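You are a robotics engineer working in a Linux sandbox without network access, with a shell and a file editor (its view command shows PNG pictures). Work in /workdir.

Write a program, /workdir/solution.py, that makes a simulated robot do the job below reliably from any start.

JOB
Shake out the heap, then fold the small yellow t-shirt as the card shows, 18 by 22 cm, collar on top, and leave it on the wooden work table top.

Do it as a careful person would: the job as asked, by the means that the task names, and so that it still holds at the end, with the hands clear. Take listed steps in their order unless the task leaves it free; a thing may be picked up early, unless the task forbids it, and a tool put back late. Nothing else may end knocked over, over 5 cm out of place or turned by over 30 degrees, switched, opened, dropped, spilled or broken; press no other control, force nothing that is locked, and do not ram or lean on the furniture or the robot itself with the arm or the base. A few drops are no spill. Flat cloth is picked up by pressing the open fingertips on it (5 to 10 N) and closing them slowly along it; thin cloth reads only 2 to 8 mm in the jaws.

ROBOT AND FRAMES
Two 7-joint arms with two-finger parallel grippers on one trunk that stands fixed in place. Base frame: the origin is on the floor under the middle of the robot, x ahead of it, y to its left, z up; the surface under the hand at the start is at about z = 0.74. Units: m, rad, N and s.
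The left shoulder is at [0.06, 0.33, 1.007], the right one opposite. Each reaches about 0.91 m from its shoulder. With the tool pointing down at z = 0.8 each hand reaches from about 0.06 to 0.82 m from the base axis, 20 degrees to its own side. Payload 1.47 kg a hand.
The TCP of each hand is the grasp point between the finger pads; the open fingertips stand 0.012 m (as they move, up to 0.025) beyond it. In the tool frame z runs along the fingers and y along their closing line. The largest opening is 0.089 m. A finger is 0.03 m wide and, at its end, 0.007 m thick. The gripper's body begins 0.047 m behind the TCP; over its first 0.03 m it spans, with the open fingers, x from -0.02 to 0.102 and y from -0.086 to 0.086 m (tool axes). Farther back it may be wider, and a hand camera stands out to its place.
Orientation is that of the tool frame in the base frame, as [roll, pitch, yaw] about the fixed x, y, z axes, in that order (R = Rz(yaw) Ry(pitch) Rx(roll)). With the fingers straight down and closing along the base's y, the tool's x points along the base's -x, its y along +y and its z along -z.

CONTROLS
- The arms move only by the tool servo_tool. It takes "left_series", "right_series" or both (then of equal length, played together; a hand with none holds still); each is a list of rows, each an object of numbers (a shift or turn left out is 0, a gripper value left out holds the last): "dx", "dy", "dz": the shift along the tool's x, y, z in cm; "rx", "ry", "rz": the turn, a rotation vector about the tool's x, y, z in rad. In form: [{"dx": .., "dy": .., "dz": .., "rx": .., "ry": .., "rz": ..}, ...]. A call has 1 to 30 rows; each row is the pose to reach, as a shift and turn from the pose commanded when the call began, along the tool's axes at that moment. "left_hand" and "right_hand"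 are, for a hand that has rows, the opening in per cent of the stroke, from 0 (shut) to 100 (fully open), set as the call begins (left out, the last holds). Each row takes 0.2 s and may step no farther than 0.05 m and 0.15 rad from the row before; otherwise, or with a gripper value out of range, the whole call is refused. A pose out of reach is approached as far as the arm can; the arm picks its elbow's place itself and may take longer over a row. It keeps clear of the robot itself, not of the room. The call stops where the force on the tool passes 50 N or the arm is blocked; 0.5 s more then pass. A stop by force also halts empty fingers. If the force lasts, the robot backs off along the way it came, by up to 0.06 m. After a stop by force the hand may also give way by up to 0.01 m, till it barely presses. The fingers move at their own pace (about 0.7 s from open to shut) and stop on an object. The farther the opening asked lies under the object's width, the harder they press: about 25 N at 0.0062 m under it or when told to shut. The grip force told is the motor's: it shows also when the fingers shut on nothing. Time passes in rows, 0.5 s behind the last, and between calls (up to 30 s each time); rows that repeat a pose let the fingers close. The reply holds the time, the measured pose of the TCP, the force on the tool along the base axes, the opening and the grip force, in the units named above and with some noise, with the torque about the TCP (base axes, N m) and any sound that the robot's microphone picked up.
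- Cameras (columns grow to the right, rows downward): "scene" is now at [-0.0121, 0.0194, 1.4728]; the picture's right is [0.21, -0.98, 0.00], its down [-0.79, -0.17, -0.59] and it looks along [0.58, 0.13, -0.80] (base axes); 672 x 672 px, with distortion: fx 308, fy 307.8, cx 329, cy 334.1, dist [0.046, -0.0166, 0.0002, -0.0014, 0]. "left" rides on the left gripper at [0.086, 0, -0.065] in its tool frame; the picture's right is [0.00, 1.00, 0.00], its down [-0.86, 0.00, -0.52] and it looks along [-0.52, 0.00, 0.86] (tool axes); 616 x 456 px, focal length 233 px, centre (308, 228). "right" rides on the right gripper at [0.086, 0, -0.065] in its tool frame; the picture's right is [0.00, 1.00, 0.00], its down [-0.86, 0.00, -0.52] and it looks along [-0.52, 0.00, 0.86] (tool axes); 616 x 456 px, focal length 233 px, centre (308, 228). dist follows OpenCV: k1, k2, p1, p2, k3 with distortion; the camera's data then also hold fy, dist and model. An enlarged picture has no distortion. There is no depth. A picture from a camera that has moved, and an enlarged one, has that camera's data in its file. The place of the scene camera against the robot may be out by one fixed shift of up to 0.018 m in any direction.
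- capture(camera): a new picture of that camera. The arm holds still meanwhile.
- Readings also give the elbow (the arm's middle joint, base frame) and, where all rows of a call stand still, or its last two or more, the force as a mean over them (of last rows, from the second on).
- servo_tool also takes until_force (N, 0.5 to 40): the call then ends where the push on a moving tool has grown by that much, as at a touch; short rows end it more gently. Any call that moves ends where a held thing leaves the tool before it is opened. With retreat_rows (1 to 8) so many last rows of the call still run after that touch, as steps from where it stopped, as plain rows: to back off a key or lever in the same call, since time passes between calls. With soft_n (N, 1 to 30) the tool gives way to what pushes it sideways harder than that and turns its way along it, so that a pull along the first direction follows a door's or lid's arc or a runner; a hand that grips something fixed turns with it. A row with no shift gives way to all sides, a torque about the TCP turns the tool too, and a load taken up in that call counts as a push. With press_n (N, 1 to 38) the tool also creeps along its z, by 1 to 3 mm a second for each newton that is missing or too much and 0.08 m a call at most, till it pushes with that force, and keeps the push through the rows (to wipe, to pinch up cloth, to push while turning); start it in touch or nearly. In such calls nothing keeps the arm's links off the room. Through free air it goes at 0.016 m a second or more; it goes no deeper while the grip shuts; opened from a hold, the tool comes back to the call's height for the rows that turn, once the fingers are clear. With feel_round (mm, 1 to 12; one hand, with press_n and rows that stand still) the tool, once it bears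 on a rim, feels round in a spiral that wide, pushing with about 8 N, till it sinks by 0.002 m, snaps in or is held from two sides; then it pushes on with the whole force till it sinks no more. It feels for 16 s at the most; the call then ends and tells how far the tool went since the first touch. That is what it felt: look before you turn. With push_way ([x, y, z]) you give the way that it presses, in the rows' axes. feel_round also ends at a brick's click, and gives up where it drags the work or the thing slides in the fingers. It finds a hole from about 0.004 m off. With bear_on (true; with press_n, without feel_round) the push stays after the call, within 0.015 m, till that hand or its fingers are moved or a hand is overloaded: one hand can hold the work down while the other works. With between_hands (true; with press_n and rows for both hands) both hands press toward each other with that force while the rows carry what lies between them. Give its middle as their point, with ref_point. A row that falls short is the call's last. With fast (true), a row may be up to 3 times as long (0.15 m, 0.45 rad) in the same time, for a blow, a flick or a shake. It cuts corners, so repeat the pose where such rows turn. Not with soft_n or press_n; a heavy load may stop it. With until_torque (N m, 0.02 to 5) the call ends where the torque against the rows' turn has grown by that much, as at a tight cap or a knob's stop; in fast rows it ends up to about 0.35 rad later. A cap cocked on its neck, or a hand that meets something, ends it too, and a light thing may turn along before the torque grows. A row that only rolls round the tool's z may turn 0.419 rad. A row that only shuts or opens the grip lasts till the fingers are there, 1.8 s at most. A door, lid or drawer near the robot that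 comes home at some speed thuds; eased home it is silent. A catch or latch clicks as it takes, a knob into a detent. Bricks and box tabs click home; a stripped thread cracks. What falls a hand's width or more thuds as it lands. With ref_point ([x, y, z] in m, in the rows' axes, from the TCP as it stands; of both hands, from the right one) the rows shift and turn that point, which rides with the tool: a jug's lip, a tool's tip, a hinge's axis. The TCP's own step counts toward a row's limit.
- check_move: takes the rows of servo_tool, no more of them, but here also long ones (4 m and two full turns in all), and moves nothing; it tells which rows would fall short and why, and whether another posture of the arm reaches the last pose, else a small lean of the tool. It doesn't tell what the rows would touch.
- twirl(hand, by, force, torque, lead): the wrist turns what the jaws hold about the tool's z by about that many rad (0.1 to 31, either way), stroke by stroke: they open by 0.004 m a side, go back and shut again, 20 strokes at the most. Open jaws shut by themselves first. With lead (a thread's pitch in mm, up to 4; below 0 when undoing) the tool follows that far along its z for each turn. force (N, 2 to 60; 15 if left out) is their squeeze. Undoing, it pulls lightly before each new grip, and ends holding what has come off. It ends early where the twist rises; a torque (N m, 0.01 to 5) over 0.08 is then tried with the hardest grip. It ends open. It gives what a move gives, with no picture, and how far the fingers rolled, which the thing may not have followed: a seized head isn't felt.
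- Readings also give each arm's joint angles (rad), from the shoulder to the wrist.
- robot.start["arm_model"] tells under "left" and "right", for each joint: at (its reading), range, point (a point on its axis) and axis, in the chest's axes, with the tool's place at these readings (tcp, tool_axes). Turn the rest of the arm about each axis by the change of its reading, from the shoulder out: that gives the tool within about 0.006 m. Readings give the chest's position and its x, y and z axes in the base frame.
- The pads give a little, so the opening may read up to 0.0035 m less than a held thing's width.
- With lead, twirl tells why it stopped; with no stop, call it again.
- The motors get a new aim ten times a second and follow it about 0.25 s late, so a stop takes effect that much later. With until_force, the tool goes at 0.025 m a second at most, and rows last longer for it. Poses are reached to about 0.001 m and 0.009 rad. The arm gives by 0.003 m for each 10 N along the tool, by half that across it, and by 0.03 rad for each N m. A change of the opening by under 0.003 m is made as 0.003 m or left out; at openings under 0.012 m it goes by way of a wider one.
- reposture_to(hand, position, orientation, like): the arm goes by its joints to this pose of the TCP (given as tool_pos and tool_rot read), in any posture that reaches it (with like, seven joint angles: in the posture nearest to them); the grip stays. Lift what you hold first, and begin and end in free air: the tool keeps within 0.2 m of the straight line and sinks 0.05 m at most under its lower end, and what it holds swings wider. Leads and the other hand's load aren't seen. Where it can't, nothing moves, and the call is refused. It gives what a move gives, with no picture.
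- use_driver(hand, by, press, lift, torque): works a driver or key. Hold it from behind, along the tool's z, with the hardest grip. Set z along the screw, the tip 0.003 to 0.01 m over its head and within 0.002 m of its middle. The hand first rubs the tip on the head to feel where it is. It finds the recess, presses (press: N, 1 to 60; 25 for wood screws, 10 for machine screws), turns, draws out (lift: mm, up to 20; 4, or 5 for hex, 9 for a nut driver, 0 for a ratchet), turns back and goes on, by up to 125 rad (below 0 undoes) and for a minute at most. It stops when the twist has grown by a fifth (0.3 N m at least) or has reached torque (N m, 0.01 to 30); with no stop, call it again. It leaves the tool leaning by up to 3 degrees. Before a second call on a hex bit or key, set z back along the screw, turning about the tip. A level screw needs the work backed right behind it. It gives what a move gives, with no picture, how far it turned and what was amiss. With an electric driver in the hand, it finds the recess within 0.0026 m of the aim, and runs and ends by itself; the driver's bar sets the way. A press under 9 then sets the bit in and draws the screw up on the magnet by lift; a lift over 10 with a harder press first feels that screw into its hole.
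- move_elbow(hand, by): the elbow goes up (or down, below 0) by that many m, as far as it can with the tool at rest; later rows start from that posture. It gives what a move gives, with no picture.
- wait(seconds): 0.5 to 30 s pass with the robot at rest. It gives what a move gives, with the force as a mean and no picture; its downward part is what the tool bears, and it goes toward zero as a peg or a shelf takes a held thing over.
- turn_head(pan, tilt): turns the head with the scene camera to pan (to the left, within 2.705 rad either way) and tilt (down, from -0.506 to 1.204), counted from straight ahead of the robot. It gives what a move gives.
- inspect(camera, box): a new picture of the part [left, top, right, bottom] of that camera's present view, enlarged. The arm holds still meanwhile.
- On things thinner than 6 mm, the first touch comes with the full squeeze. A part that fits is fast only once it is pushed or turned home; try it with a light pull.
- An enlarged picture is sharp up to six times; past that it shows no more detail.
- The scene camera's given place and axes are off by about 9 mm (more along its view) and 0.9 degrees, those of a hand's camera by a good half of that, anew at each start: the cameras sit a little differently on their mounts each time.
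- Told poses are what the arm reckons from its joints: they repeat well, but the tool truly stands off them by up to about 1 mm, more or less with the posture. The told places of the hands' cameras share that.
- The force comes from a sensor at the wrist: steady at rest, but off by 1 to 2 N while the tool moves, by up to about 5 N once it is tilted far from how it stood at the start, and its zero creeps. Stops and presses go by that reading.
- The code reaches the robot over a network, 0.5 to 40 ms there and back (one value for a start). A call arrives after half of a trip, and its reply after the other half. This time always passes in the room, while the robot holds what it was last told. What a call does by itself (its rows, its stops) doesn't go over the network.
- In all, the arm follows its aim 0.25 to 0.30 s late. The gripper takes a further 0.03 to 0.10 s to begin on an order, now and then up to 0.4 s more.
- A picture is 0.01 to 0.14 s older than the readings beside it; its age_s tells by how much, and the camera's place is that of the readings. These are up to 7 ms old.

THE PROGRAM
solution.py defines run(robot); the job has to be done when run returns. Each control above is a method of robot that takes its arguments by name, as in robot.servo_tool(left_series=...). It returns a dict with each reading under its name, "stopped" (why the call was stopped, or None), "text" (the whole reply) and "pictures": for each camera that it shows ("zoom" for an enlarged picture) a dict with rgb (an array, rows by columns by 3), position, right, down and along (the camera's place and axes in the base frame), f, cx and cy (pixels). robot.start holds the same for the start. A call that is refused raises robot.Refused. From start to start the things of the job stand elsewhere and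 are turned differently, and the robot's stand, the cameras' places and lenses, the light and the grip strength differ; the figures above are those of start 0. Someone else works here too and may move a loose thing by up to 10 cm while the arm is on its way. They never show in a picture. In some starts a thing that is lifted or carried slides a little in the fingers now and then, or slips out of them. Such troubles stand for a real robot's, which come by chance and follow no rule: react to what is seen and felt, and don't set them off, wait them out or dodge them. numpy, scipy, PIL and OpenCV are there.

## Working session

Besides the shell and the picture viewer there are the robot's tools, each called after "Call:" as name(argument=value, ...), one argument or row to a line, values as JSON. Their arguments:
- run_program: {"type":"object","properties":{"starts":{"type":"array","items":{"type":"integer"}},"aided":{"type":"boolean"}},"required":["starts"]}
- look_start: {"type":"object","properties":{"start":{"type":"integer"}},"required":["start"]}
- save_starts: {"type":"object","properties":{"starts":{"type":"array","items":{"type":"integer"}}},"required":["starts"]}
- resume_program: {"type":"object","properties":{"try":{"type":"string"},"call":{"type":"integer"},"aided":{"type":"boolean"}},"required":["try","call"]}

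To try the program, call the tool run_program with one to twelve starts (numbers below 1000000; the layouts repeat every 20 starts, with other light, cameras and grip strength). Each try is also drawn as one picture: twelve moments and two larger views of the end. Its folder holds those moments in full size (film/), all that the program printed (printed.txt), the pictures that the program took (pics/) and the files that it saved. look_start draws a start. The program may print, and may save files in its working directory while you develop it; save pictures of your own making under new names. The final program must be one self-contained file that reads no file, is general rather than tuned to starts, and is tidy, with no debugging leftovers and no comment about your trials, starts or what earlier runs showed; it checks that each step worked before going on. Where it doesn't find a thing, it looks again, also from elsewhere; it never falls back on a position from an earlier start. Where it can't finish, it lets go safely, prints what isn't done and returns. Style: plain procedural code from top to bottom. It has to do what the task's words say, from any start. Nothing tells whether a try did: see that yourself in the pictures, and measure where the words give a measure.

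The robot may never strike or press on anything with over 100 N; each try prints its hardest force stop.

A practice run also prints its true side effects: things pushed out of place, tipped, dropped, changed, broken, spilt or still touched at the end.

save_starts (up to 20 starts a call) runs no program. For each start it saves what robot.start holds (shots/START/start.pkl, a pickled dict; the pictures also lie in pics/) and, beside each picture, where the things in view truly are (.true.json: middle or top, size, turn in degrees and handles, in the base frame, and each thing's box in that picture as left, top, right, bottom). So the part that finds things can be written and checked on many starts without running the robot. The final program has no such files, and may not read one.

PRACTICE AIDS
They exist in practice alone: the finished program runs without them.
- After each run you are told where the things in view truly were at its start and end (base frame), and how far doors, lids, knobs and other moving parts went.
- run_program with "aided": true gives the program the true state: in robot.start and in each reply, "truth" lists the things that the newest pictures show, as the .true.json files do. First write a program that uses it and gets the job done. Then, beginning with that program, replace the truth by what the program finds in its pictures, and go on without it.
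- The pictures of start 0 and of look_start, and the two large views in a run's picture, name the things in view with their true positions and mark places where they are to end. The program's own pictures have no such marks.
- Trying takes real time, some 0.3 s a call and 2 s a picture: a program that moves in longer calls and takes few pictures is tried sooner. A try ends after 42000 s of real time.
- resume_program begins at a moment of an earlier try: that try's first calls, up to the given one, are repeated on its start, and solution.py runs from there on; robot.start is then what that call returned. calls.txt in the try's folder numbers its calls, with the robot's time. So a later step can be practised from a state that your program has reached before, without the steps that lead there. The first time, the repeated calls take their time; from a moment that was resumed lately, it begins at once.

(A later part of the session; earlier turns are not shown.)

```bash
cd /workdir && cat src/c_spread.py
```

```text
# ---------------------------------------------------------------- getting ready

def get_ready():
    """Bring the arms to a handy posture, set the cameras right and find the table's height and front edge."""
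    robot = state["robot"]
    for hand in HANDS:
        take_posture(hand, at((0.55, 0.22 * SIDE[hand]), 0.3), down())
    state["reply"] = robot.turn_head(pan=0.0, tilt=0.75)
    state["scene"] = robot.capture(camera="scene")["pictures"]["scene"]
    state["mount"] = {}
    for x, y in ((0.74, 0.0), (0.70, -0.12), (0.76, 0.1)):
        go_and_rest(lookout(x, y, 0.62))
        for hand in HANDS:
            found = hand not in state["mount"] and mount_error(robot.capture(camera=hand)["pictures"][hand])
            if found:
                state["mount"][hand] = found
        if len(state["mount"]) == 2:
            break
    else:
        raise Stuck("the hand cameras do not show the fingers clearly")
    shirt = look()
    state["edge"] = front_edge(shirt["views"])
    log("edge", state["edge"])  #dev
    spots = [np.array([state["edge"] + 0.12, y]) for y in (-0.3, -0.15, 0.15, 0.3)]
    spot = max(spots, key=lambda xy: np.linalg.norm(nearest(shirt["outline"], xy) - xy))
    hand = "left" if spot[1] > 0 else "right"
    travel([{h: aside(h) for h in HANDS} | {hand: (at(spot, 0.09), down())}], 0.1, 30, fast=True)
    travel([{hand: (at(spot, 0.035), down())}], 0.03)
    travel([{hand: (at(spot, -0.035), down())}], 0.005, until_force=4)
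    if not state["reply"]["stopped"]:
        raise Stuck("the table top was not felt")
    report("touch")  #dev
    state["table"] = tip(hand)[2] + 0.0003 * max(state["reply"][hand + "_wrist_force"][2], 0)
    log("table", state["table"])  #dev
    travel([raised([hand], 0.09)])


# ---------------------------------------------------------------- shaking out and spreading

def inward(shirt, point):
    near = GRID[shirt["mask"] & (np.linalg.norm(GRID - point, axis=-1) < 0.04)]
    return unit(near.mean(0) - point)


def in_reach(points):
    """Which points lie on the table where one hand or the other can pinch them."""
    far = np.hypot(points[..., 0] - 0.06, abs(points[..., 1]) - 0.33)
    return (points[..., 0] > state["edge"] + 0.012) & (far < 0.88)


def lay_in_line(hand):
    """Let the shirt hang from one hand, shake it and lay it out along the table."""
    side, x = SIDE[hand], state["edge"] + 0.13
    top, axes = pose(hand, at((x, 0.25 * side), 0.61), 0.0, 0.5)
    shake = [{hand: (top - UP * drop, axes), "step": 0.14} for drop in (0.11, 0, 0, 0.11, 0, 0)]
    travel([raised([hand], 0.06), {hand: (top, axes)}] + shake, 0.085, fast=True)
    report("  hanging")  #dev
    travel([{hand: pose(hand, at((x, 0.16 * side), 0.47), -0.3 * side, 0.4)},
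            {hand: pose(hand, at((x + 0.01, -0.28 * side), 0.02), -0.9 * side)}], 0.065, fast=True)
    state["held"] = [tip(hand)[:2]]
    let_go()


def hang_by(shirt, point, deeper):
    hand = "left" if point[1] > -0.02 else "right"
    into = inward(shirt, point)
    pinch({hand: pinch_pose(hand, point + (0.016 + deeper) * into, angle_of(into))})
    lay_in_line(hand)


def give_way(hand, turn):
    """How far the nearer hand of a pair leans, to stay under the other arm when the pair is turned."""
    return 0.38 * max(np.sin(turn) * SIDE[hand], 0) ** 3


def pair_poses(first, second, ordered=False):
    """Pinches at two places, closing across the line between them; if ordered, the left hand prefers the first."""
    options = []
    for left, right, bonus in ((first, second, ordered), (second, first, 0)):
        line = angle_of(left - right)
        if np.sin(line) > -0.25:
            poses = {hand: pinch_pose(hand, xy, line, give_way(hand, line - np.pi / 2))
                     for hand, xy in zip(HANDS, (left, right))}
            room = min(gap(poses), gap(hover(poses, 0.11)))
            if room > 0.13 and all(reaches(hand, *hover(poses, 0.03)[hand]) for hand in HANDS):
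                options.append((room + bonus, poses))
    return max(options, key=lambda option: option[0], default=(0, None))[1]


def pair(x, height, half, y=0.0, turn=0.0):
    """Both hands on a level line through (x, y), turned from straight across by turn."""
    line = way(np.pi / 2 + turn) * half
    return {hand: pose(hand, at(np.array([x, y]) + line * SIDE[hand], height), state["headings"][hand] + turn,
                       give_way(hand, turn)) for hand in HANDS}


def pull():
    forces = [np.array(state["reply"][hand + "_wrist_force"]) for hand in HANDS]
    return float((forces[1] - forces[0]) @ unit(tip("left") - tip("right")) / 2)


def lift_pair(depth, most):
    """Lift the shirt in both hands, draw its upper edge taut and shake it; gives half the distance of the hands."""
    line = (tip("left") - tip("right"))[:2]
    turn = wrap(angle_of(line) - np.pi / 2)
    state["headings"] = {hand: np.pi / 2 * np.sign(wrap(heading_of(hand) - turn)) for hand in HANDS}
    half = min(np.linalg.norm(line) / 2, most) - 0.008
    middle = (tip("left") + tip("right"))[:2] / 2
    x, height = state["edge"] + 0.05, depth + 0.06
    halfway = pair((middle[0] + x) / 2, height / 2 + 0.03, half, middle[1] / 2, turn / 2)
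    travel([raised(HANDS, 0.05), halfway, pair(x, height, half)], 0.075, fast=True)
    report("  raised")  #dev
    slack = min(pull(), 1.5)
    while pull() < slack + 0.8 and half < most:
        half += 0.008 if half > most - 0.04 and most < 0.2 else 0.012
        travel([pair(x, height, half)])
        log("   half", half, "pull", pull())  #dev
    half -= min(0.008, max(pull() - slack - 1.2, 0) * 0.002)
    travel([pair(x, height - drop, half) for drop in (0.08, 0, 0, 0.08, 0, 0)], 0.14, fast=True)
    report("  shaken")  #dev
    shot(at((x, 0), height - 0.17), 0.33, "pair")  #dev
    return half


def drag_out(depth, half, step):
    """Lower the hanging shirt in front of the table and draw it over the edge, so that it lies smooth."""
    edge = state["edge"]
    end = edge + 0.035 + depth
    travel([pair(edge - 0.025, depth - 0.02, half), pair(edge - 0.03, 0.13, half), pair(edge + 0.09, 0.05, half),
            pair(end - 0.04, 0.03, half), dict(pair(end, 0.018, half), step=0.03)], step, fast=step > 0.047)
    report("  laid")  #dev
    state["held"] = [tip(hand)[:2] for hand in HANDS]
    let_go()


def change_hands(half):
    """Lay the held edge down pointing away from the robot, and take it again with the hands changed over."""
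    turn = np.pi / 2 if state["headings"]["left"] < 0 else -np.pi / 2
    side, x = np.sign(turn), state["edge"] + 0.06 + half
    travel([pair(x - 0.06, 0.42, half, 0.26 * side, 0.5 * turn), pair(x - 0.02, 0.22, half, 0.17 * side, 0.75 * turn),
            pair(x, 0.06, half, 0.04 * side, turn), dict(pair(x, 0.018, half, -0.02 * side, turn), step=0.03)],
           0.06, fast=True)
    spots = {hand: tip(other)[:2] - (0, BITE * side) for hand, other in zip(HANDS, HANDS[::-1])}
    let_go()
    shirt = look()
    mark("swap", shirt, list(spots.values()))  #dev
    edges = {hand: nearest(shirt["outline"], spot) for hand, spot in spots.items()}
    if any(np.linalg.norm(edges[hand] - spots[hand]) > 0.03 for hand in HANDS):
        raise Trouble("the shoulders are not where they were laid")
    pinch({hand: pinch_pose(hand, edge + (0, 0.004 * side), 0.0, give_way(hand, -turn))
           for hand, edge in edges.items()})


def hold_shoulders(poses):
    """Take the shirt by its shoulders and lay it face down, with the hem toward the robot."""
    depth = PLACES["shoulder"][0] - BITE
    pinch(poses)
    half = lift_pair(depth, 0.175)
    if print_faces_robot((tip("left") + tip("right")) / 2 - UP * 0.08):
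        change_hands(half)
        half = lift_pair(depth, 0.175)
    drag_out(depth, half, 0.046)


def hold_hem(poses):
    depth = HALF[:, 0].max() - BITE
    pinch(poses)
    drag_out(depth, lift_pair(depth, 0.165), 0.06)


def hold_corners(poses):
    """Take the shirt by any two corners and lay it out; the closer they are, the deeper it hangs."""
    pinch(poses)
    half = lift_pair(0.42, 0.275)
    drag_out(np.clip(0.79 - 2 * half, 0.33, 0.43), half, 0.06)


def edge_poses(shirt, fit, name, deeper):
    """Pinches on both shoulders or both hem corners, if they lie free."""
    points = [free_place(shirt, fit, name, side) for side in (1, -1)]
    if points[0] is None or points[1] is None or not in_reach(np.array(points)).all():
        return None
    line = unit(points[0] - points[1])
    into = across(line) * np.sign(across(line) @ (placed(fit, MIDDLE) - points[0]))
    inset = 0.012 if name == "hem" else 0.0
    spots = []
    for point, side in zip(points, (1, -1)):
        offsets = shirt["outline"] - (point - line * side * inset)
        close = offsets[(abs(offsets @ line) < 0.003) & (abs(offsets @ into) < 0.03)] @ into
        spots.append(point - line * side * inset + into * (INSET + deeper + (close.min() if len(close) else 0)))
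    return pair_poses(*spots[::-1 if shows_print(shirt) else 1], ordered=name == "shoulder")


def bluntness(shirt, points, radius):
    """The share of a disc round each point that is cloth: a quarter at a square corner, half on a straight edge."""
    cloth = GRID[::2, ::2][shirt["mask"][::2, ::2]]
    counts = [np.count_nonzero(np.linalg.norm(cloth - point, axis=1) < radius) for point in points]
    return np.array(counts) * (2 * CELL) ** 2 / (np.pi * radius ** 2)


def corners(shirt):
    """The ends that were last held, the more pointed first, and the corner that lies farthest from them."""
    points = shirt["outline"][in_reach(shirt["outline"])][::2]
    if len(points) == 0:
        raise Stuck("the shirt is out of reach")
    middle = GRID[shirt["mask"]].mean(0)
    blunt = bluntness(shirt, points, 0.04)
    ends = [points[np.argmax((points - place) @ unit(place - middle) - 0.2 * blunt
                             - 2 * np.maximum(np.linalg.norm(points - place, axis=1) - 0.05, 0))]
            for place in state["held"]]
    if len(ends) == 2:
        ends = [ends[k] for k in np.argsort(bluntness(shirt, ends, 0.09))]
        depth = abs((points - ends[0]) @ across(unit(ends[1] - ends[0])))
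    else:
        depth = np.linalg.norm(points - (ends[0] if ends else middle), axis=1)
    best = np.argmax(depth - 0.15 * blunt)
    return ends, points[best], depth[best]


def open_further(shirt, fit, share, done):
    """Do the one hold that promises most for the shirt as it lies, and name it."""
    deeper = 0.006 * done[-3:].count("miss")
    holds_made = [name for name in done if name != "miss"]
    area = shirt["mask"].sum() * CELL ** 2
    known = share > (0.92 if area < 0.1 else 0.87 if area < 0.12 else 0.82) and deeper < 0.015
    note = "%.2f a%.3f" % (share, area)  #dev
    if known and holds_made[-2:] != ["shoulders"] * 2 and (poses := edge_poses(shirt, fit, "shoulder", deeper)):
        mark("shoulders", shirt, [p[0] for p in poses.values()], fit, note)  #dev
        hold_shoulders(poses)
        return "shoulders"
    if known and holds_made[-1] != "hem" and (poses := edge_poses(shirt, fit, "hem", deeper)):
        mark("hem", shirt, [p[0] for p in poses.values()], fit, note)  #dev
        hold_hem(poses)
        return "hem"
    ends, corner, depth = corners(shirt)
    note += " d%.2f" % depth  #dev
    stuck = holds_made[-4:] == ["corners"] * 4 or deeper > 0.015
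    if not stuck and depth > (0.11 if len(ends) == 2 else 0.3):
        for end in ends:
            spots = [point + (0.016 + deeper) * inward(shirt, point) for point in (end, corner)]
            if np.linalg.norm(end - corner) > 0.2 and (poses := pair_poses(*spots)):
                mark("corners", shirt, [p[0] for p in poses.values()], fit, note)  #dev
                hold_corners(poses)
                return "corners"
    point = ends[0] if len(ends) == 2 and depth <= 0.11 else corner
    mark("line", shirt, [point], fit, note)  #dev
    hang_by(shirt, point, deeper)
    return "line"


def recover():
    """After a slip or a stop, lay down whatever a hand still holds."""
    holding = [hand for hand in HANDS if holds(hand)]
    empty = [hand for hand in HANDS if hand not in holding[:1]]
    state["shut"], state["held"] = set(holding[:1]), []
    travel([raised(empty, 0.002), raised(empty, 0.004), raised(empty, 0.1)], opening=60)
    travel([{hand: aside(hand) for hand in empty}])
    if holding:
        lay_in_line(holding[0])


def lies_ready(shirt, fit):
    """Whether the shirt lies flat and face down before the robot, with its hem on the table's near side."""
    edge = rim(PATTERN)
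    misfit = np.array([np.linalg.norm(shirt["outline"] - point, axis=1).min() for point in placed(fit, edge)])
    sleeves = (edge[:, 0] > 0.23) & (abs(edge[:, 1]) > 0.09)
    hem = placed(fit, [(0, HALF[0, 1]), (0, -HALF[0, 1])])[:, 0] - state["edge"]
    log("   ready?", misfit[~sleeves].max(), misfit[sleeves].max(), hem, wrap(fit[2]), fit[1], len(shirt["print"]))  #dev
    return (misfit[~sleeves].max() < 0.014 and misfit[sleeves].max() < 0.03 and not shows_print(shirt)
            and abs(wrap(fit[2])) < 0.15 and abs(fit[1]) < 0.06 and 0 < hem.min() and hem.max() < 0.07)


def spread():
    """Shake out the shirt and lay it flat, face down; gives it as seen, with a frame at the middle of its hem."""
    done = ["heap"]
    while state["reply"]["time"] < LAST_HOLD:
        try:
            shirt = look()
            fit, share = fit_pattern(shirt)
            log("==", done, share, fit, time.strftime("%H:%M:%S"))  #dev
            if lies_ready(shirt, fit):
                return shirt, (placed(fit, (0, 0)), wrap(fit[2]))
            done.append(open_further(shirt, fit, share, done))
        except Missed:
            log("MISSED"); report("  missed")  #dev
            let_go()
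            done.append("miss")
        except Trouble as trouble:
            print("Putting the shirt down again:", trouble)
            log("TROUBLE", trouble); report("  trouble")  #dev
            recover()
            done.append("heap")
    raise Stuck("the shirt could not be spread flat")
```

```bash
cd /workdir && cat src/d_fold.py; cat src/x_main.py src/mk.sh src/dev_tools.py
```

```text
# ---------------------------------------------------------------- measuring the flat shirt

def local(points, frame):
    """Points as (along, across) in frame = (origin, angle)."""
    return (points - frame[0]) @ np.array([way(frame[1]), across(way(frame[1]))]).T


def world(point, frame):
    return frame[0] + point[0] * way(frame[1]) + point[1] * across(way(frame[1]))


def border(shirt, frame, axis, side, stations):
    """How far the shirt reaches along one axis of the frame, to one side, at stations on the other axis."""
    points = local(shirt["outline"], frame)
    reach = [points[abs(points[:, 1 - axis] - s) < 0.003, axis] * side for s in stations]
    if sum(len(r) > 0 for r in reach) < 0.7 * len(reach):
        raise Trouble("an edge of the shirt is not where it should be")
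    return side * np.array([r.max() + CELL / 2 if len(r) else np.nan for r in reach])


def side_line(shirt, frame, side, length):
    """Slope and offset of the line that most of a side edge lies on, and how far the rest stands out from it."""
    stations = np.arange(0.03, length, 0.01)
    values = border(shirt, frame, 1, side, stations)
    line = least_squares(lambda p: np.nan_to_num(np.polyval(p, stations) - values), (0.0, np.nanmedian(values)),
                         loss="soft_l1", f_scale=0.002).x
    return line, np.nanmax((values - np.polyval(line, stations)) * side)


def near_end(shirt, frame, v=0.0, spread=0.07):
    return np.nanmedian(border(shirt, frame, 0, -1, v + np.linspace(-spread, spread, 9)))


def far_end(shirt, frame):
    return np.nanmax(border(shirt, frame, 0, 1, np.arange(-0.07, 0.071, 0.005)))


def squared(shirt, frame, line):
    """The frame laid along this line, with its origin at the near end of the shirt."""
    frame = world((0, line[1]), frame), frame[1] + np.arctan(line[0])
    return world((near_end(shirt, frame), 0), frame), frame[1]


def centred(shirt, frame, length):
    """The frame laid midway between the side edges, and the widths at both ends of that length."""
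    left, right = (side_line(shirt, frame, side, length)[0] for side in (1, -1))
    return squared(shirt, frame, (left + right) / 2), np.polyval(left - right, (0, length))


# ---------------------------------------------------------------- folding

def arc(start, end, rise, share):
    """A point on the way of a fold, which leaves start and comes down on end."""
    return start + (end - start) * (1 - np.cos(np.pi * share)) / 2 + UP * rise * np.sin(np.pi * share)


def check(good, fault):
    if not good:
        log("FAULT", fault)  #dev
        if V.get("lenient"): return  #dev
        raise Trouble(fault)


def fold_side(shirt, frame, deeper, side, crease):
    """Take the sleeve and the hem corner of one side and lay them in, over a crease given as a line."""
    far_hand, near_hand = HANDS if side > 0 else HANDS[::-1]
    points = local(shirt["outline"], frame) * (1, side)
    sleeve = points[points[:, 1] > points[:, 1].max() - 0.006].mean(0)
    check(abs(sleeve - PLACES["sleeve"]).max() < 0.05, "a sleeve does not lie out flat")
    stations = {near_hand: near_end(shirt, frame, 0.125 * side, 0.015) + 0.018, far_hand: sleeve[0] + 0.002}
    poses, ends, rises = {}, {}, {}
    for hand, u in stations.items():
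        jaws = side * np.nanmean(border(shirt, frame, 1, side, u + np.array([-0.008, 0, 0.008]))) - INSET - deeper
        jaws -= 0.005 * (hand == near_hand)
        width = side * np.polyval(crease, u)
        poses[hand] = pinch_pose(hand, world((u, side * jaws), frame), frame[1], 0.08)
        end = local(poses[hand][0][:2], frame)[0], side * (2 * width - jaws + 0.028)
        ends[hand] = at(world(end, frame), 0.022 if hand == near_hand or side < 0 else 0.028)
        rises[hand] = 0.55 * (jaws - DRAW - width)
        log("   side", hand, "u", u, "jaws", jaws, "width", width)  #dev
    mark("side", shirt, [p[0] for p in poses.values()] + list(ends.values()))  #dev
    pinch(poses)
    starts = {hand: tip(hand) for hand in HANDS}
    sweep = -side * across(way(frame[1])) * 0.04
    stations = []
    for share in np.linspace(0, 1, 10)[1:]:
        points = {hand: arc(starts[hand], ends[hand], rises[hand], share) for hand in HANDS}
        swing = np.array([0.08, 0.0]) + np.array([0.32, 0.5 * side]) * min(2 * share, 1)
        tilt = down(frame[1], np.linalg.norm(swing), frame[1] + angle_of(swing))
        ahead = pose(far_hand, points[far_hand] + np.append(sweep, 0) * share, frame[1], 0.08, frame[1])[1]
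        stations.append({near_hand: (points[near_hand], tilt), far_hand: (points[far_hand], ahead)})
    travel(stations[:4], 0.047)
    travel(stations[4:], 0.047)
    report("  folded")  #dev
    let_go(45, sweep)
    travel([{hand: pose(hand, tip(hand) + (0, 0.18 * SIDE[hand], 0.02), 0.0) for hand in HANDS}], 0.1, fast=True)


def fold_right(shirt, frame, deeper):
    """The first side in."""
    frame, widths = centred(shirt, frame, 0.22)
    state["body"] = widths.mean()
    sizes("flat", shirt, frame, 0.44)  #dev
    fold_side(shirt, frame, deeper, -1, (0, -WIDTH / 2))
    return frame


def fold_left(shirt, frame, deeper):
    """The other side in, over a crease at the card's width from the first."""
    frame = squared(shirt, frame, side_line(shirt, frame, 1, 0.22)[0] - (0, state["body"] / 2))
    sizes("one", shirt, frame, 0.44)  #dev
    crease, stray = side_line(shirt, frame, -1, 0.40)
    log("   crease", np.polyval(crease, (0, 0.4)), stray)  #dev
    check(max(abs(np.polyval(crease, (0, 0.4)) + WIDTH / 2)) < 0.02 and stray < STRAY, "the first side lies askew")
    fold_side(shirt, frame, deeper, 1, crease + (0, WIDTH))
    return frame


def close_pair(frame, u, height, lean=0.0, v=0.0):
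    """Both hands side by side across the strip, closing along it, with their cameras turned outward."""
    poses = {}
    for hand in HANDS:
        point, heading = at(world((u, v + SPAN / 2 * SIDE[hand]), frame), height), frame[1] + SIDE[hand] * np.pi / 2
        for forward in np.arange(lean, 1.0, 0.02):
            swing = forward * way(frame[1]) - 0.1 * way(heading)
            axes = down(heading, np.linalg.norm(swing), angle_of(swing))
            if reaches(hand, point + (0.008, 0, 0), axes):
                break
        poses[hand] = point, axes
    return poses


def table_edge(frame):
    return (state["edge"] - frame[0][0]) / np.cos(frame[1])


def fold_hem(shirt, frame, deeper):
    """Take the hem in both hands, draw the shirt nearer and lay the hem up to the collar."""
    frame, widths = centred(shirt, frame, 0.40)
    sizes("two", shirt, frame, 0.44)  #dev
    log("   widths", widths)  #dev
    check(max(abs(widths - WIDTH)) < LEEWAY, "the sides are not folded in to the right width")
    check(all(side_line(shirt, frame, side, 0.40)[1] < STRAY for side in (1, -1)), "a sleeve sticks out")
    hem = np.mean([near_end(shirt, frame, side * SPAN / 2, 0.008) for side in (1, -1)])
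    deeper += 0.003
    pinch(close_pair(frame, hem + INSET + deeper, 0.004, 0.08), thickness=0.002)
    edge = table_edge(frame)
    travel([close_pair(frame, u, height) for u, height in
            ((hem, 0.03), (edge - 0.075, 0.19), (edge + 0.03, 0.17), (edge + 0.11, 0.14))])
    held = combine([plan_view(hand, 0.006) for hand in HANDS])
    if held: mark("midway", held); log("   collar seen", far_end(held, frame) - edge)  #dev
    check(held and 0.2 < far_end(held, frame) - edge < 0.32, "the collar is not where it should be")
    end = far_end(held, frame) - CREEP - BITE - deeper
    travel([close_pair(frame, end - back, height) for back, height in ((0.05, 0.09), (0.012, 0.052), (0, 0.032))], 0.035)
    report("  folded")  #dev
    let_go(45, way(frame[1]) * 0.035)
    return frame


def turn_over(shirt, frame, deeper):
    """Take all layers at the open end, let the folded shirt hang and lay it down on its other face."""
    frame, widths = centred(shirt, frame, 0.19)
    end, edge = far_end(shirt, frame), table_edge(frame)
    sizes("three", shirt, frame, 0.22)  #dev
    log("   widths", widths, "length", end)  #dev
    check(abs(end - LENGTH - CREEP / 2) < 0.02 and max(abs(widths - WIDTH)) < 0.02, "the hem does not lie at the collar")
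    pinch(close_pair(frame, end - 0.048 - deeper / 2, 0.01, -0.1), 50, 10, 0.0052)
    travel([close_pair(frame, u, height, lean) for u, height, lean in
            ((end - 0.045, 0.05, 0), (end - 0.04, 0.16, 0.1), (edge + 0.27, 0.25, 0.3), (edge + 0.32, 0.25, 0.4))])
    report("  hanging")  #dev
    shot(at((0.68, 0), 0.13), 0.19, "hanging")  #dev
    travel([close_pair(frame, edge + u, height, 0.4) for u, height in
            ((0.30, 0.18), (0.21, 0.095), (0.13, 0.04), (0.10, 0.022))], 0.04)
    report("  turned")  #dev
    let_go(55, -way(frame[1]) * 0.035)
    return frame


def pat_flat(shirt, frame, deeper):
    """Pat down the crease, the sleeves next to it and the collar end."""
    frame, _ = centred(shirt, frame, 0.19)
    end = far_end(shirt, frame)
    sizes("four", shirt, frame, 0.22)  #dev
    check(shows_print(shirt) and abs(end - LENGTH) < 0.035, "the shirt did not turn over in one piece")
    spots = (end - 0.038, 0), (end - 0.038, SPAN / 2), (end - 0.105, SPAN / 2), (end - 0.11, 0), (0.04, 0)
    travel([close_pair(frame, spots[0][0], 0.1)], 0.1, 35, fast=True)
    travel([close_pair(frame, u, height, v=v) for u, v in spots for height in (0.065, 0.025, 0.008, 0.008, 0.008, 0.065)])
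    return frame


def faults(shirt, frame):
    """What is amiss with the folded shirt, measured against the card."""
    frame, widths = centred(shirt, frame, 0.19)
    stations = np.linspace(-0.07, 0.07, 8)
    crease, ends = border(shirt, frame, 0, 1, stations), border(shirt, frame, 0, -1, stations)
    length = np.nanmax(crease) - np.nanmin(ends)
    stray = max(side_line(shirt, frame, side, 0.19)[1] for side in (1, -1))
    rosette = local(shirt["print"], frame).mean(0) if shows_print(shirt) else np.zeros(2)
    sizes("end", shirt, frame, 0.22)  #dev
    log("   END widths", widths, "length", length, "stray", stray, "skew", np.ptp(crease), "rosette", rosette)  #dev
    print("The folded shirt measures %.1f by %.1f cm." % (widths.mean() * 100, length * 100))
    return [fault for good, fault in (
        (max(abs(widths - WIDTH)) < LEEWAY and abs(length - LENGTH) < LEEWAY, "its size is off"),
        (stray < STRAY and np.nanmax(crease) - np.nanmin(crease) < 0.016, "its edges stray"),
        (abs(rosette - ROSETTE).max() < 0.025, "its collar side does not lie smoothly on top")) if not good]


def look_along(frame, height, x):
    """Look again, and move the frame up to the near end of the shirt."""
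    shirt = look(height, x)
    return shirt, (world((local(shirt["outline"], frame)[:, 0].min(), 0), frame), frame[1])


def fold(shirt, frame):
    """The steps of the card; each begins by checking the one before, and pinches deeper after a miss."""
    view = 0.005, 0.62
    for step, next_view in ((fold_right, (0.005, 0.62)), (fold_left, (0.008, 0.62)), (fold_hem, (0.012, 0.54)),
                            (turn_over, (0.014, 0.55)), (pat_flat, (0.012, 0.55))):
        for deeper in (0.0, 0.007, 0.014):
            try:
                frame = step(shirt, frame, deeper)
                break
            except Missed:
                log("MISSED"); report("  missed")  #dev
                let_go()
                shirt, frame = look_along(frame, *view)
        else:
            raise Trouble("the shirt could not be pinched")
        view = next_view
        shirt, frame = look_along(frame, *view)
    return faults(shirt, frame)


# ---------------------------------------------------------------- the job

def do_job():
    """Spread and fold the shirt, over again while it comes out wrong; gives what is still amiss."""
    get_ready()
    while True:
        shirt, frame = spread()
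        try:
            amiss = fold(shirt, frame)
        except Trouble as trouble:
            amiss = [str(trouble)]
            recover()
        log("RESULT", amiss)  #dev
        if not amiss or state["reply"]["time"] > LAST_TRY:
            return amiss
        print("Beginning again:", "; ".join(amiss))
        state["held"] = []


def clear_hands():
    """Put down whatever is still held, and take both hands away from the table."""
    try:
        if state["shut"]:
            recover()
        travel([{hand: aside(hand) for hand in HANDS}], opening=100)
    except (Trouble, state["robot"].Refused) as trouble:
        print("The hands could not be cleared:", trouble)


def run(robot):
    state.update(robot=robot, reply=robot.start, table=0.74, shut=set(), held=[])
    try:
        amiss = do_job()
    except (Trouble, Stuck, robot.Refused) as trouble:
        amiss = [str(trouble)]
    clear_hands()
    print("Not done: " + "; ".join(amiss) if amiss else "The shirt is folded.")

job = run


def run(robot):
    global LAST_TRY, LAST_HOLD
    LAST_TRY, LAST_HOLD = 0, 235
    log("start", time.strftime("%H:%M:%S"))
    try:
        job(robot)
    except Exception:
        log(traceback.format_exc())
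        print("CRASH")
    log("end", state["reply"]["time"], time.strftime("%H:%M:%S"))
#!/bin/bash
# mk.sh main-file: builds a development solution.py
cd /workdir/src; cat a_base.py b_see.py c_spread.py d_fold.py dev_tools.py "$@" > ../solution.py; python3 -m py_compile ../solution.py
import time, traceback
LOG = open("log.txt", "w", buffering=1)
V = {}


def log(*a):
    print(*[np.round(x, 3).tolist() if isinstance(x, (np.ndarray, float)) else x for x in a], file=LOG)


def report(tag=""):
    r = state["reply"]
    log(tag, "t", r["time"], *[f"| {h[0]} {np.round(tip(h), 3).tolist()} F {r[h+'_wrist_force']} w {r[h+'_grip_width']}" for h in HANDS])
    log("        Q", r["left_joint angles"], r["right_joint angles"])
    for t in r.get("truth", []):
        if "own_corners" in t:
            log("     T", "H", t["own_corners"][:2], "S", t["own_corners"][2:], "N", t["neck"], "open", t["lies_open"], "top", t["top_z"], {k: v for k, v in t.items() if k not in ("name", "own_corners", "neck", "lies_open", "top_z", "corners", "centre", "box")})


def dump(name, rgb):
    state["n"] = state.get("n", 0) + 1
    cv2.imwrite("d%02d_%s.jpg" % (state["n"], name), np.ascontiguousarray(rgb[..., ::-1]))


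def shot(centre, half, name):
    pic = state["scene"]
    c = project(pic, centre)
    h = half * pic["f"] / ((np.array(centre) - pic["position"]) @ pic["along"])
    dump(name, state["robot"].inspect(camera="scene", box=[int(b) for b in np.clip([c[0] - h, c[1] - h, c[0] + h, c[1] + h], 0, 672)])["pictures"]["zoom"]["rgb"])


def picture_of(shirt, points=(), fit=None, text=""):
    (a, va), (b, vb) = shirt["views"][:2]
    im = cv2.resize(np.where((((GRID[..., 1] > 0) & va) | ~vb)[..., None], a, b), None, fx=2, fy=2, interpolation=cv2.INTER_CUBIC)
    px = lambda p: tuple(int(round(v)) for v in ((LEFT - p[1]) / CELL * 2 + 0.5, (FAR - p[0]) / CELL * 2 + 0.5))
    for p in shirt["outline"]:
        im[px(p)[::-1]] = (0, 255, 255)
    if fit is not None:
        e = rim(PATTERN, 0.006)
        for p, d in zip(folded(fit, e), beyond(fit, e)):
            cv2.circle(im, px(p), 1, (255, 0, 255) if d > 0 else (0, 0, 255), -1)
    for p in points:
        cv2.circle(im, px(p), 7, (255, 0, 0), 2)
    for t in state.get("reply", {}).get("truth", []):
        if "own_corners" in t:
            for k, p in zip("HHSSN", t["own_corners"] + [t["neck"]]):
                cv2.circle(im, px(p), 3, (255, 255, 255), -1)
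                cv2.putText(im, k, px(p), 0, 0.7, (255, 255, 255), 2)
    im = np.ascontiguousarray(im[:, 180:940])
    cv2.putText(im, text, (5, 22), 0, 0.7, (255, 255, 255), 2)
    return im


def mark(name, shirt, points=(), fit=None, text=""):
    dump(name, picture_of(shirt, points, fit, text))
    np.savez_compressed("m%02d_%s.npz" % (state["n"], name), mask=shirt["mask"], outline=shirt["outline"], ink=shirt["print"])


def sizes(name, shirt, frame, length):
    log("##", name, "frame", frame[0], frame[1])
    mark(name, shirt)
    shot(at(world((length / 2, 0), frame), 0), length * 0.55 + 0.04, name)
    try:
        st = np.arange(0.01, length, 0.02)
        log("   L", border(shirt, frame, 1, 1, st)); log("   R", border(shirt, frame, 1, -1, st))
        st = np.arange(-0.08, 0.081, 0.02)
        log("   near", border(shirt, frame, 0, -1, st)); log("   far", border(shirt, frame, 0, 1, st))
    except Trouble:
        pass
```

```bash
cd /workdir && cat tmp/t8.py; python3 tmp/t8.py 2>&1 | head -80; ls runs; cat dev/ed.py dev/lg.sh
```

```text
import sys,os,glob,re; os.chdir('/workdir/tmp/fake')
import numpy as np, cv2
G={}; exec(open('/workdir/solution.py').read(),G)
G['state'].update(edge=0.404,table=0.74)
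tiles=[]
for f in sorted(glob.glob('/workdir/runs/017_*/m*.npz')):
    if not re.search('shoulders|hem|flat|corners',f): continue
    d=np.load(f); shirt=dict(mask=d['mask'],outline=d['outline'],print=d['ink'])
    if d['mask'].sum()*4e-6<0.125 or len(d['ink'])>50: continue
    fit,share=G['fit_pattern'](shirt)
    if abs(G['wrap'](fit[2]))>0.3: continue
    frame=(G['placed'](fit,(0,0)),G['wrap'](fit[2]))
    try: frame,w=G['centred'](shirt,frame,0.22)
    except Exception as e: print(f,e); continue
    pts=G['local'](shirt['outline'],frame)
    near=G['border'](shirt,frame,0,-1,np.linspace(-0.14,0.14,8))
    far=G['border'](shirt,frame,0,1,np.array([-0.13,-0.09,-0.05,0.05,0.09,0.13]))
    tips=[pts[np.argmax(pts[:,1]*s)] for s in (-1,1)]
    print(f.split('start')[1][:-4].ljust(17),'%.2f a%.3f'%(share,d['mask'].sum()*4e-6),'ang %.2f'%frame[1],'w',np.round(w*1000).astype(int),'near',np.round(near*1000).astype(int),'far',np.round(far*1000).astype(int),'tips',np.round(np.ravel(tips)*1000).astype(int))
    tiles.append(cv2.imread(f.replace('/m','/d').replace('.npz','.jpg'))[40:620,60:700]); cv2.putText(tiles[-1],f.split('start')[1][:-4],(5,570),0,1,(255,255,255),2)
while len(tiles)%6: tiles.append(tiles[0]*0)
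cv2.imwrite('/workdir/tmp/a.png',cv2.resize(np.vstack([np.hstack(tiles[i:i+6]) for i in range(0,len(tiles),6)]),None,fx=0.5,fy=0.5,interpolation=cv2.INTER_AREA))
20/m12_shoulders  0.93 a0.145 ang 0.01 w [326 315] near [10  7  1  0 -2 -7 -6 -2] far [401 409 424 421 423 396] tips [ 362 -223  308  243]
20/m15_hem        0.96 a0.148 ang -0.06 w [321 323] near [ 7  4  2  1 -4 -4 -5 -1] far [407 419 436 432 419 397] tips [ 317 -216  336  248]
21/m09_hem        0.95 a0.148 ang 0.01 w [324 323] near [ 1  2  0 -1  3  0 -2 -3] far [410 424 439 428 422 403] tips [ 353 -240  271  223]
21/m14_shoulders  0.96 a0.152 ang 0.01 w [325 330] near [-5 -5 -4 -4  2  2  3  3] far [409 425 444 446 425 407] tips [ 336 -252  288  223]
21/m17_flat       0.98 a0.153 ang -0.01 w [324 330] near [-1 -1 -3 -4  2  1  1  0] far [409 427 442 445 425 408] tips [ 324 -247  322  231]
22/m09_shoulders  0.96 a0.142 ang -0.03 w [319 319] near [ 5  2 -1  0  1  6 13 22] far [389 408 425 425 401 384] tips [ 309 -244  308  245]
22/m12_flat       0.98 a0.152 ang -0.03 w [328 329] near [ 2  3  2  1 -1 -2 -3 -4] far [408 425 440 441 420 399] tips [ 328 -244  323  245]
22/m15_flat       0.98 a0.152 ang -0.03 w [328 328] near [ 2  3  2  1 -3 -2 -3 -6] far [408 425 440 441 420 399] tips [ 328 -243  321  245]
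23/m13_flat       0.97 a0.150 ang 0.01 w [317 316] near [ 5  1  2  0  1 -3 -2 -2] far [411 421 438 441 420 402] tips [ 330 -251  334  243]
24/m07_hem        0.95 a0.134 ang 0.06 w [319 311] near [14  8  4  3 -1 -7 -6 -6] far [369 375 378 388 384 392] tips [ 328 -234  320  247]
24/m12_shoulders  0.96 a0.143 ang 0.03 w [325 324] near [ 3  3  2 -1  1 -2  1  1] far [402 421 439 436 413 399] tips [ 335 -246  367  182]
24/m15_flat       0.96 a0.148 ang -0.00 w [322 324] near [ 4  2  0  0  2 -4 -2  0] far [402 418 434 430 414 396] tips [ 340 -243  342  241]
26/m13_shoulders  0.96 a0.149 ang -0.02 w [318 321] near [12  6  3  0 -2 -5 -6 -2] far [408 422 435 431 417 396] tips [ 341 -246  319  249]
26/m16_hem        0.95 a0.146 ang -0.03 w [314 317] near [11  6  3  1  0 -3 -1  6] far [411 422 437 435 418 397] tips [ 336 -244  338  236]
27/m15_shoulders  0.94 a0.136 ang 0.06 w [298 295] near [ 6  0 -1  1  1  1  0  4] far [399 412 424 428 426 404] tips [ 359 -181  314  244]
27/m18_corners    0.94 a0.146 ang 0.02 w [312 312] near [ 5  0 -3  0  0  1  2  3] far [402 418 435 437 418 397] tips [ 353 -234  316  247]
28/m14_shoulders  0.93 a0.145 ang 0.06 w [312 310] near [ 4  0 -2 -1  1  4  8 12] far [401 420 436 440 418 398] tips [ 319 -246  336  244]
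28/m17_hem        0.93 a0.143 ang 0.07 w [314 311] near [ 3 -2 -4 -1  1  4  7 11] far [391 417 436 436 409 392] tips [ 322 -244  347  231]
29/m09_shoulders  0.95 a0.145 ang -0.03 w [318 321] near [ 4  3 -1  0  1  0 -1 -1] far [406 422 439 436 415 396] tips [ 328 -237  279  206]
29/m12_hem        0.93 a0.140 ang -0.01 w [323 327] near [ 4  2 -1 -1  0  0  0 -1] far [392 409 427 430 412 398] tips [ 265 -179  286  213]
29/m17_shoulders  0.94 a0.131 ang -0.00 w [323 327] near [12  6  2  0  0  2  2  4] far [364 382 400 402 380 360] tips [ 249 -216  245  214]
29/m20_hem        0.95 a0.144 ang -0.04 w [325 329] near [-2 -1  0  0  1  1  2  0] far [394 409 430 430 403 385] tips [ 272 -212  302  236]
30/m14_shoulders  0.95 a0.146 ang -0.03 w [319 310] near [12  5  2  1 -1 -2 -3  0] far [404 423 436 431 412 391] tips [ 332 -244  320  248]
31/m13_shoulders  0.95 a0.146 ang -0.00 w [320 316] near [-5 -8 -6 -4  2  6  7  7] far [399 414 422 428 416 401] tips [ 296 -243  332  243]
31/m16_flat       0.97 a0.151 ang 0.01 w [326 324] near [-3 -5 -4 -2  0  0  1  3] far [393 417 428 434 419 405] tips [ 313 -248  339  242]
001_start0
003_start0
004_start1
004_start2
004_start3
004_start4
005_start0
005_start1
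005_start11
005_start12
005_start2
005_start3
005_start4
005_start5
005_start6
005_start7
005_start8
005_start9
006_start0
006_start2
006_start3
006_start5
007_start3
008_start0
008_start1
008_start2
008_start4
009_start3
010_start3
011_start3
012_start3
013_start3
014_start3
015_start3
016_start3
017_start20
017_start21
017_start22
017_start23
017_start24
017_start25
017_start26
017_start27
017_start28
017_start29
017_start30
017_start31
def sub(f,a,b,n=1):
    f='/workdir/src/'+f; s=open(f).read(); assert s.count(a)>=1,(f,a); assert n==0 or s.count(a)==n,(f,a,s.count(a)); open(f,'w').write(s.replace(a,b))
#!/bin/bash
grep -v "        Q\|servo\|^look\|mount" runs/$1/log.txt | sed -E 's/ F \[[^]]*\]//g; s/\{\}//' | cut -c1-${2:-200}
```

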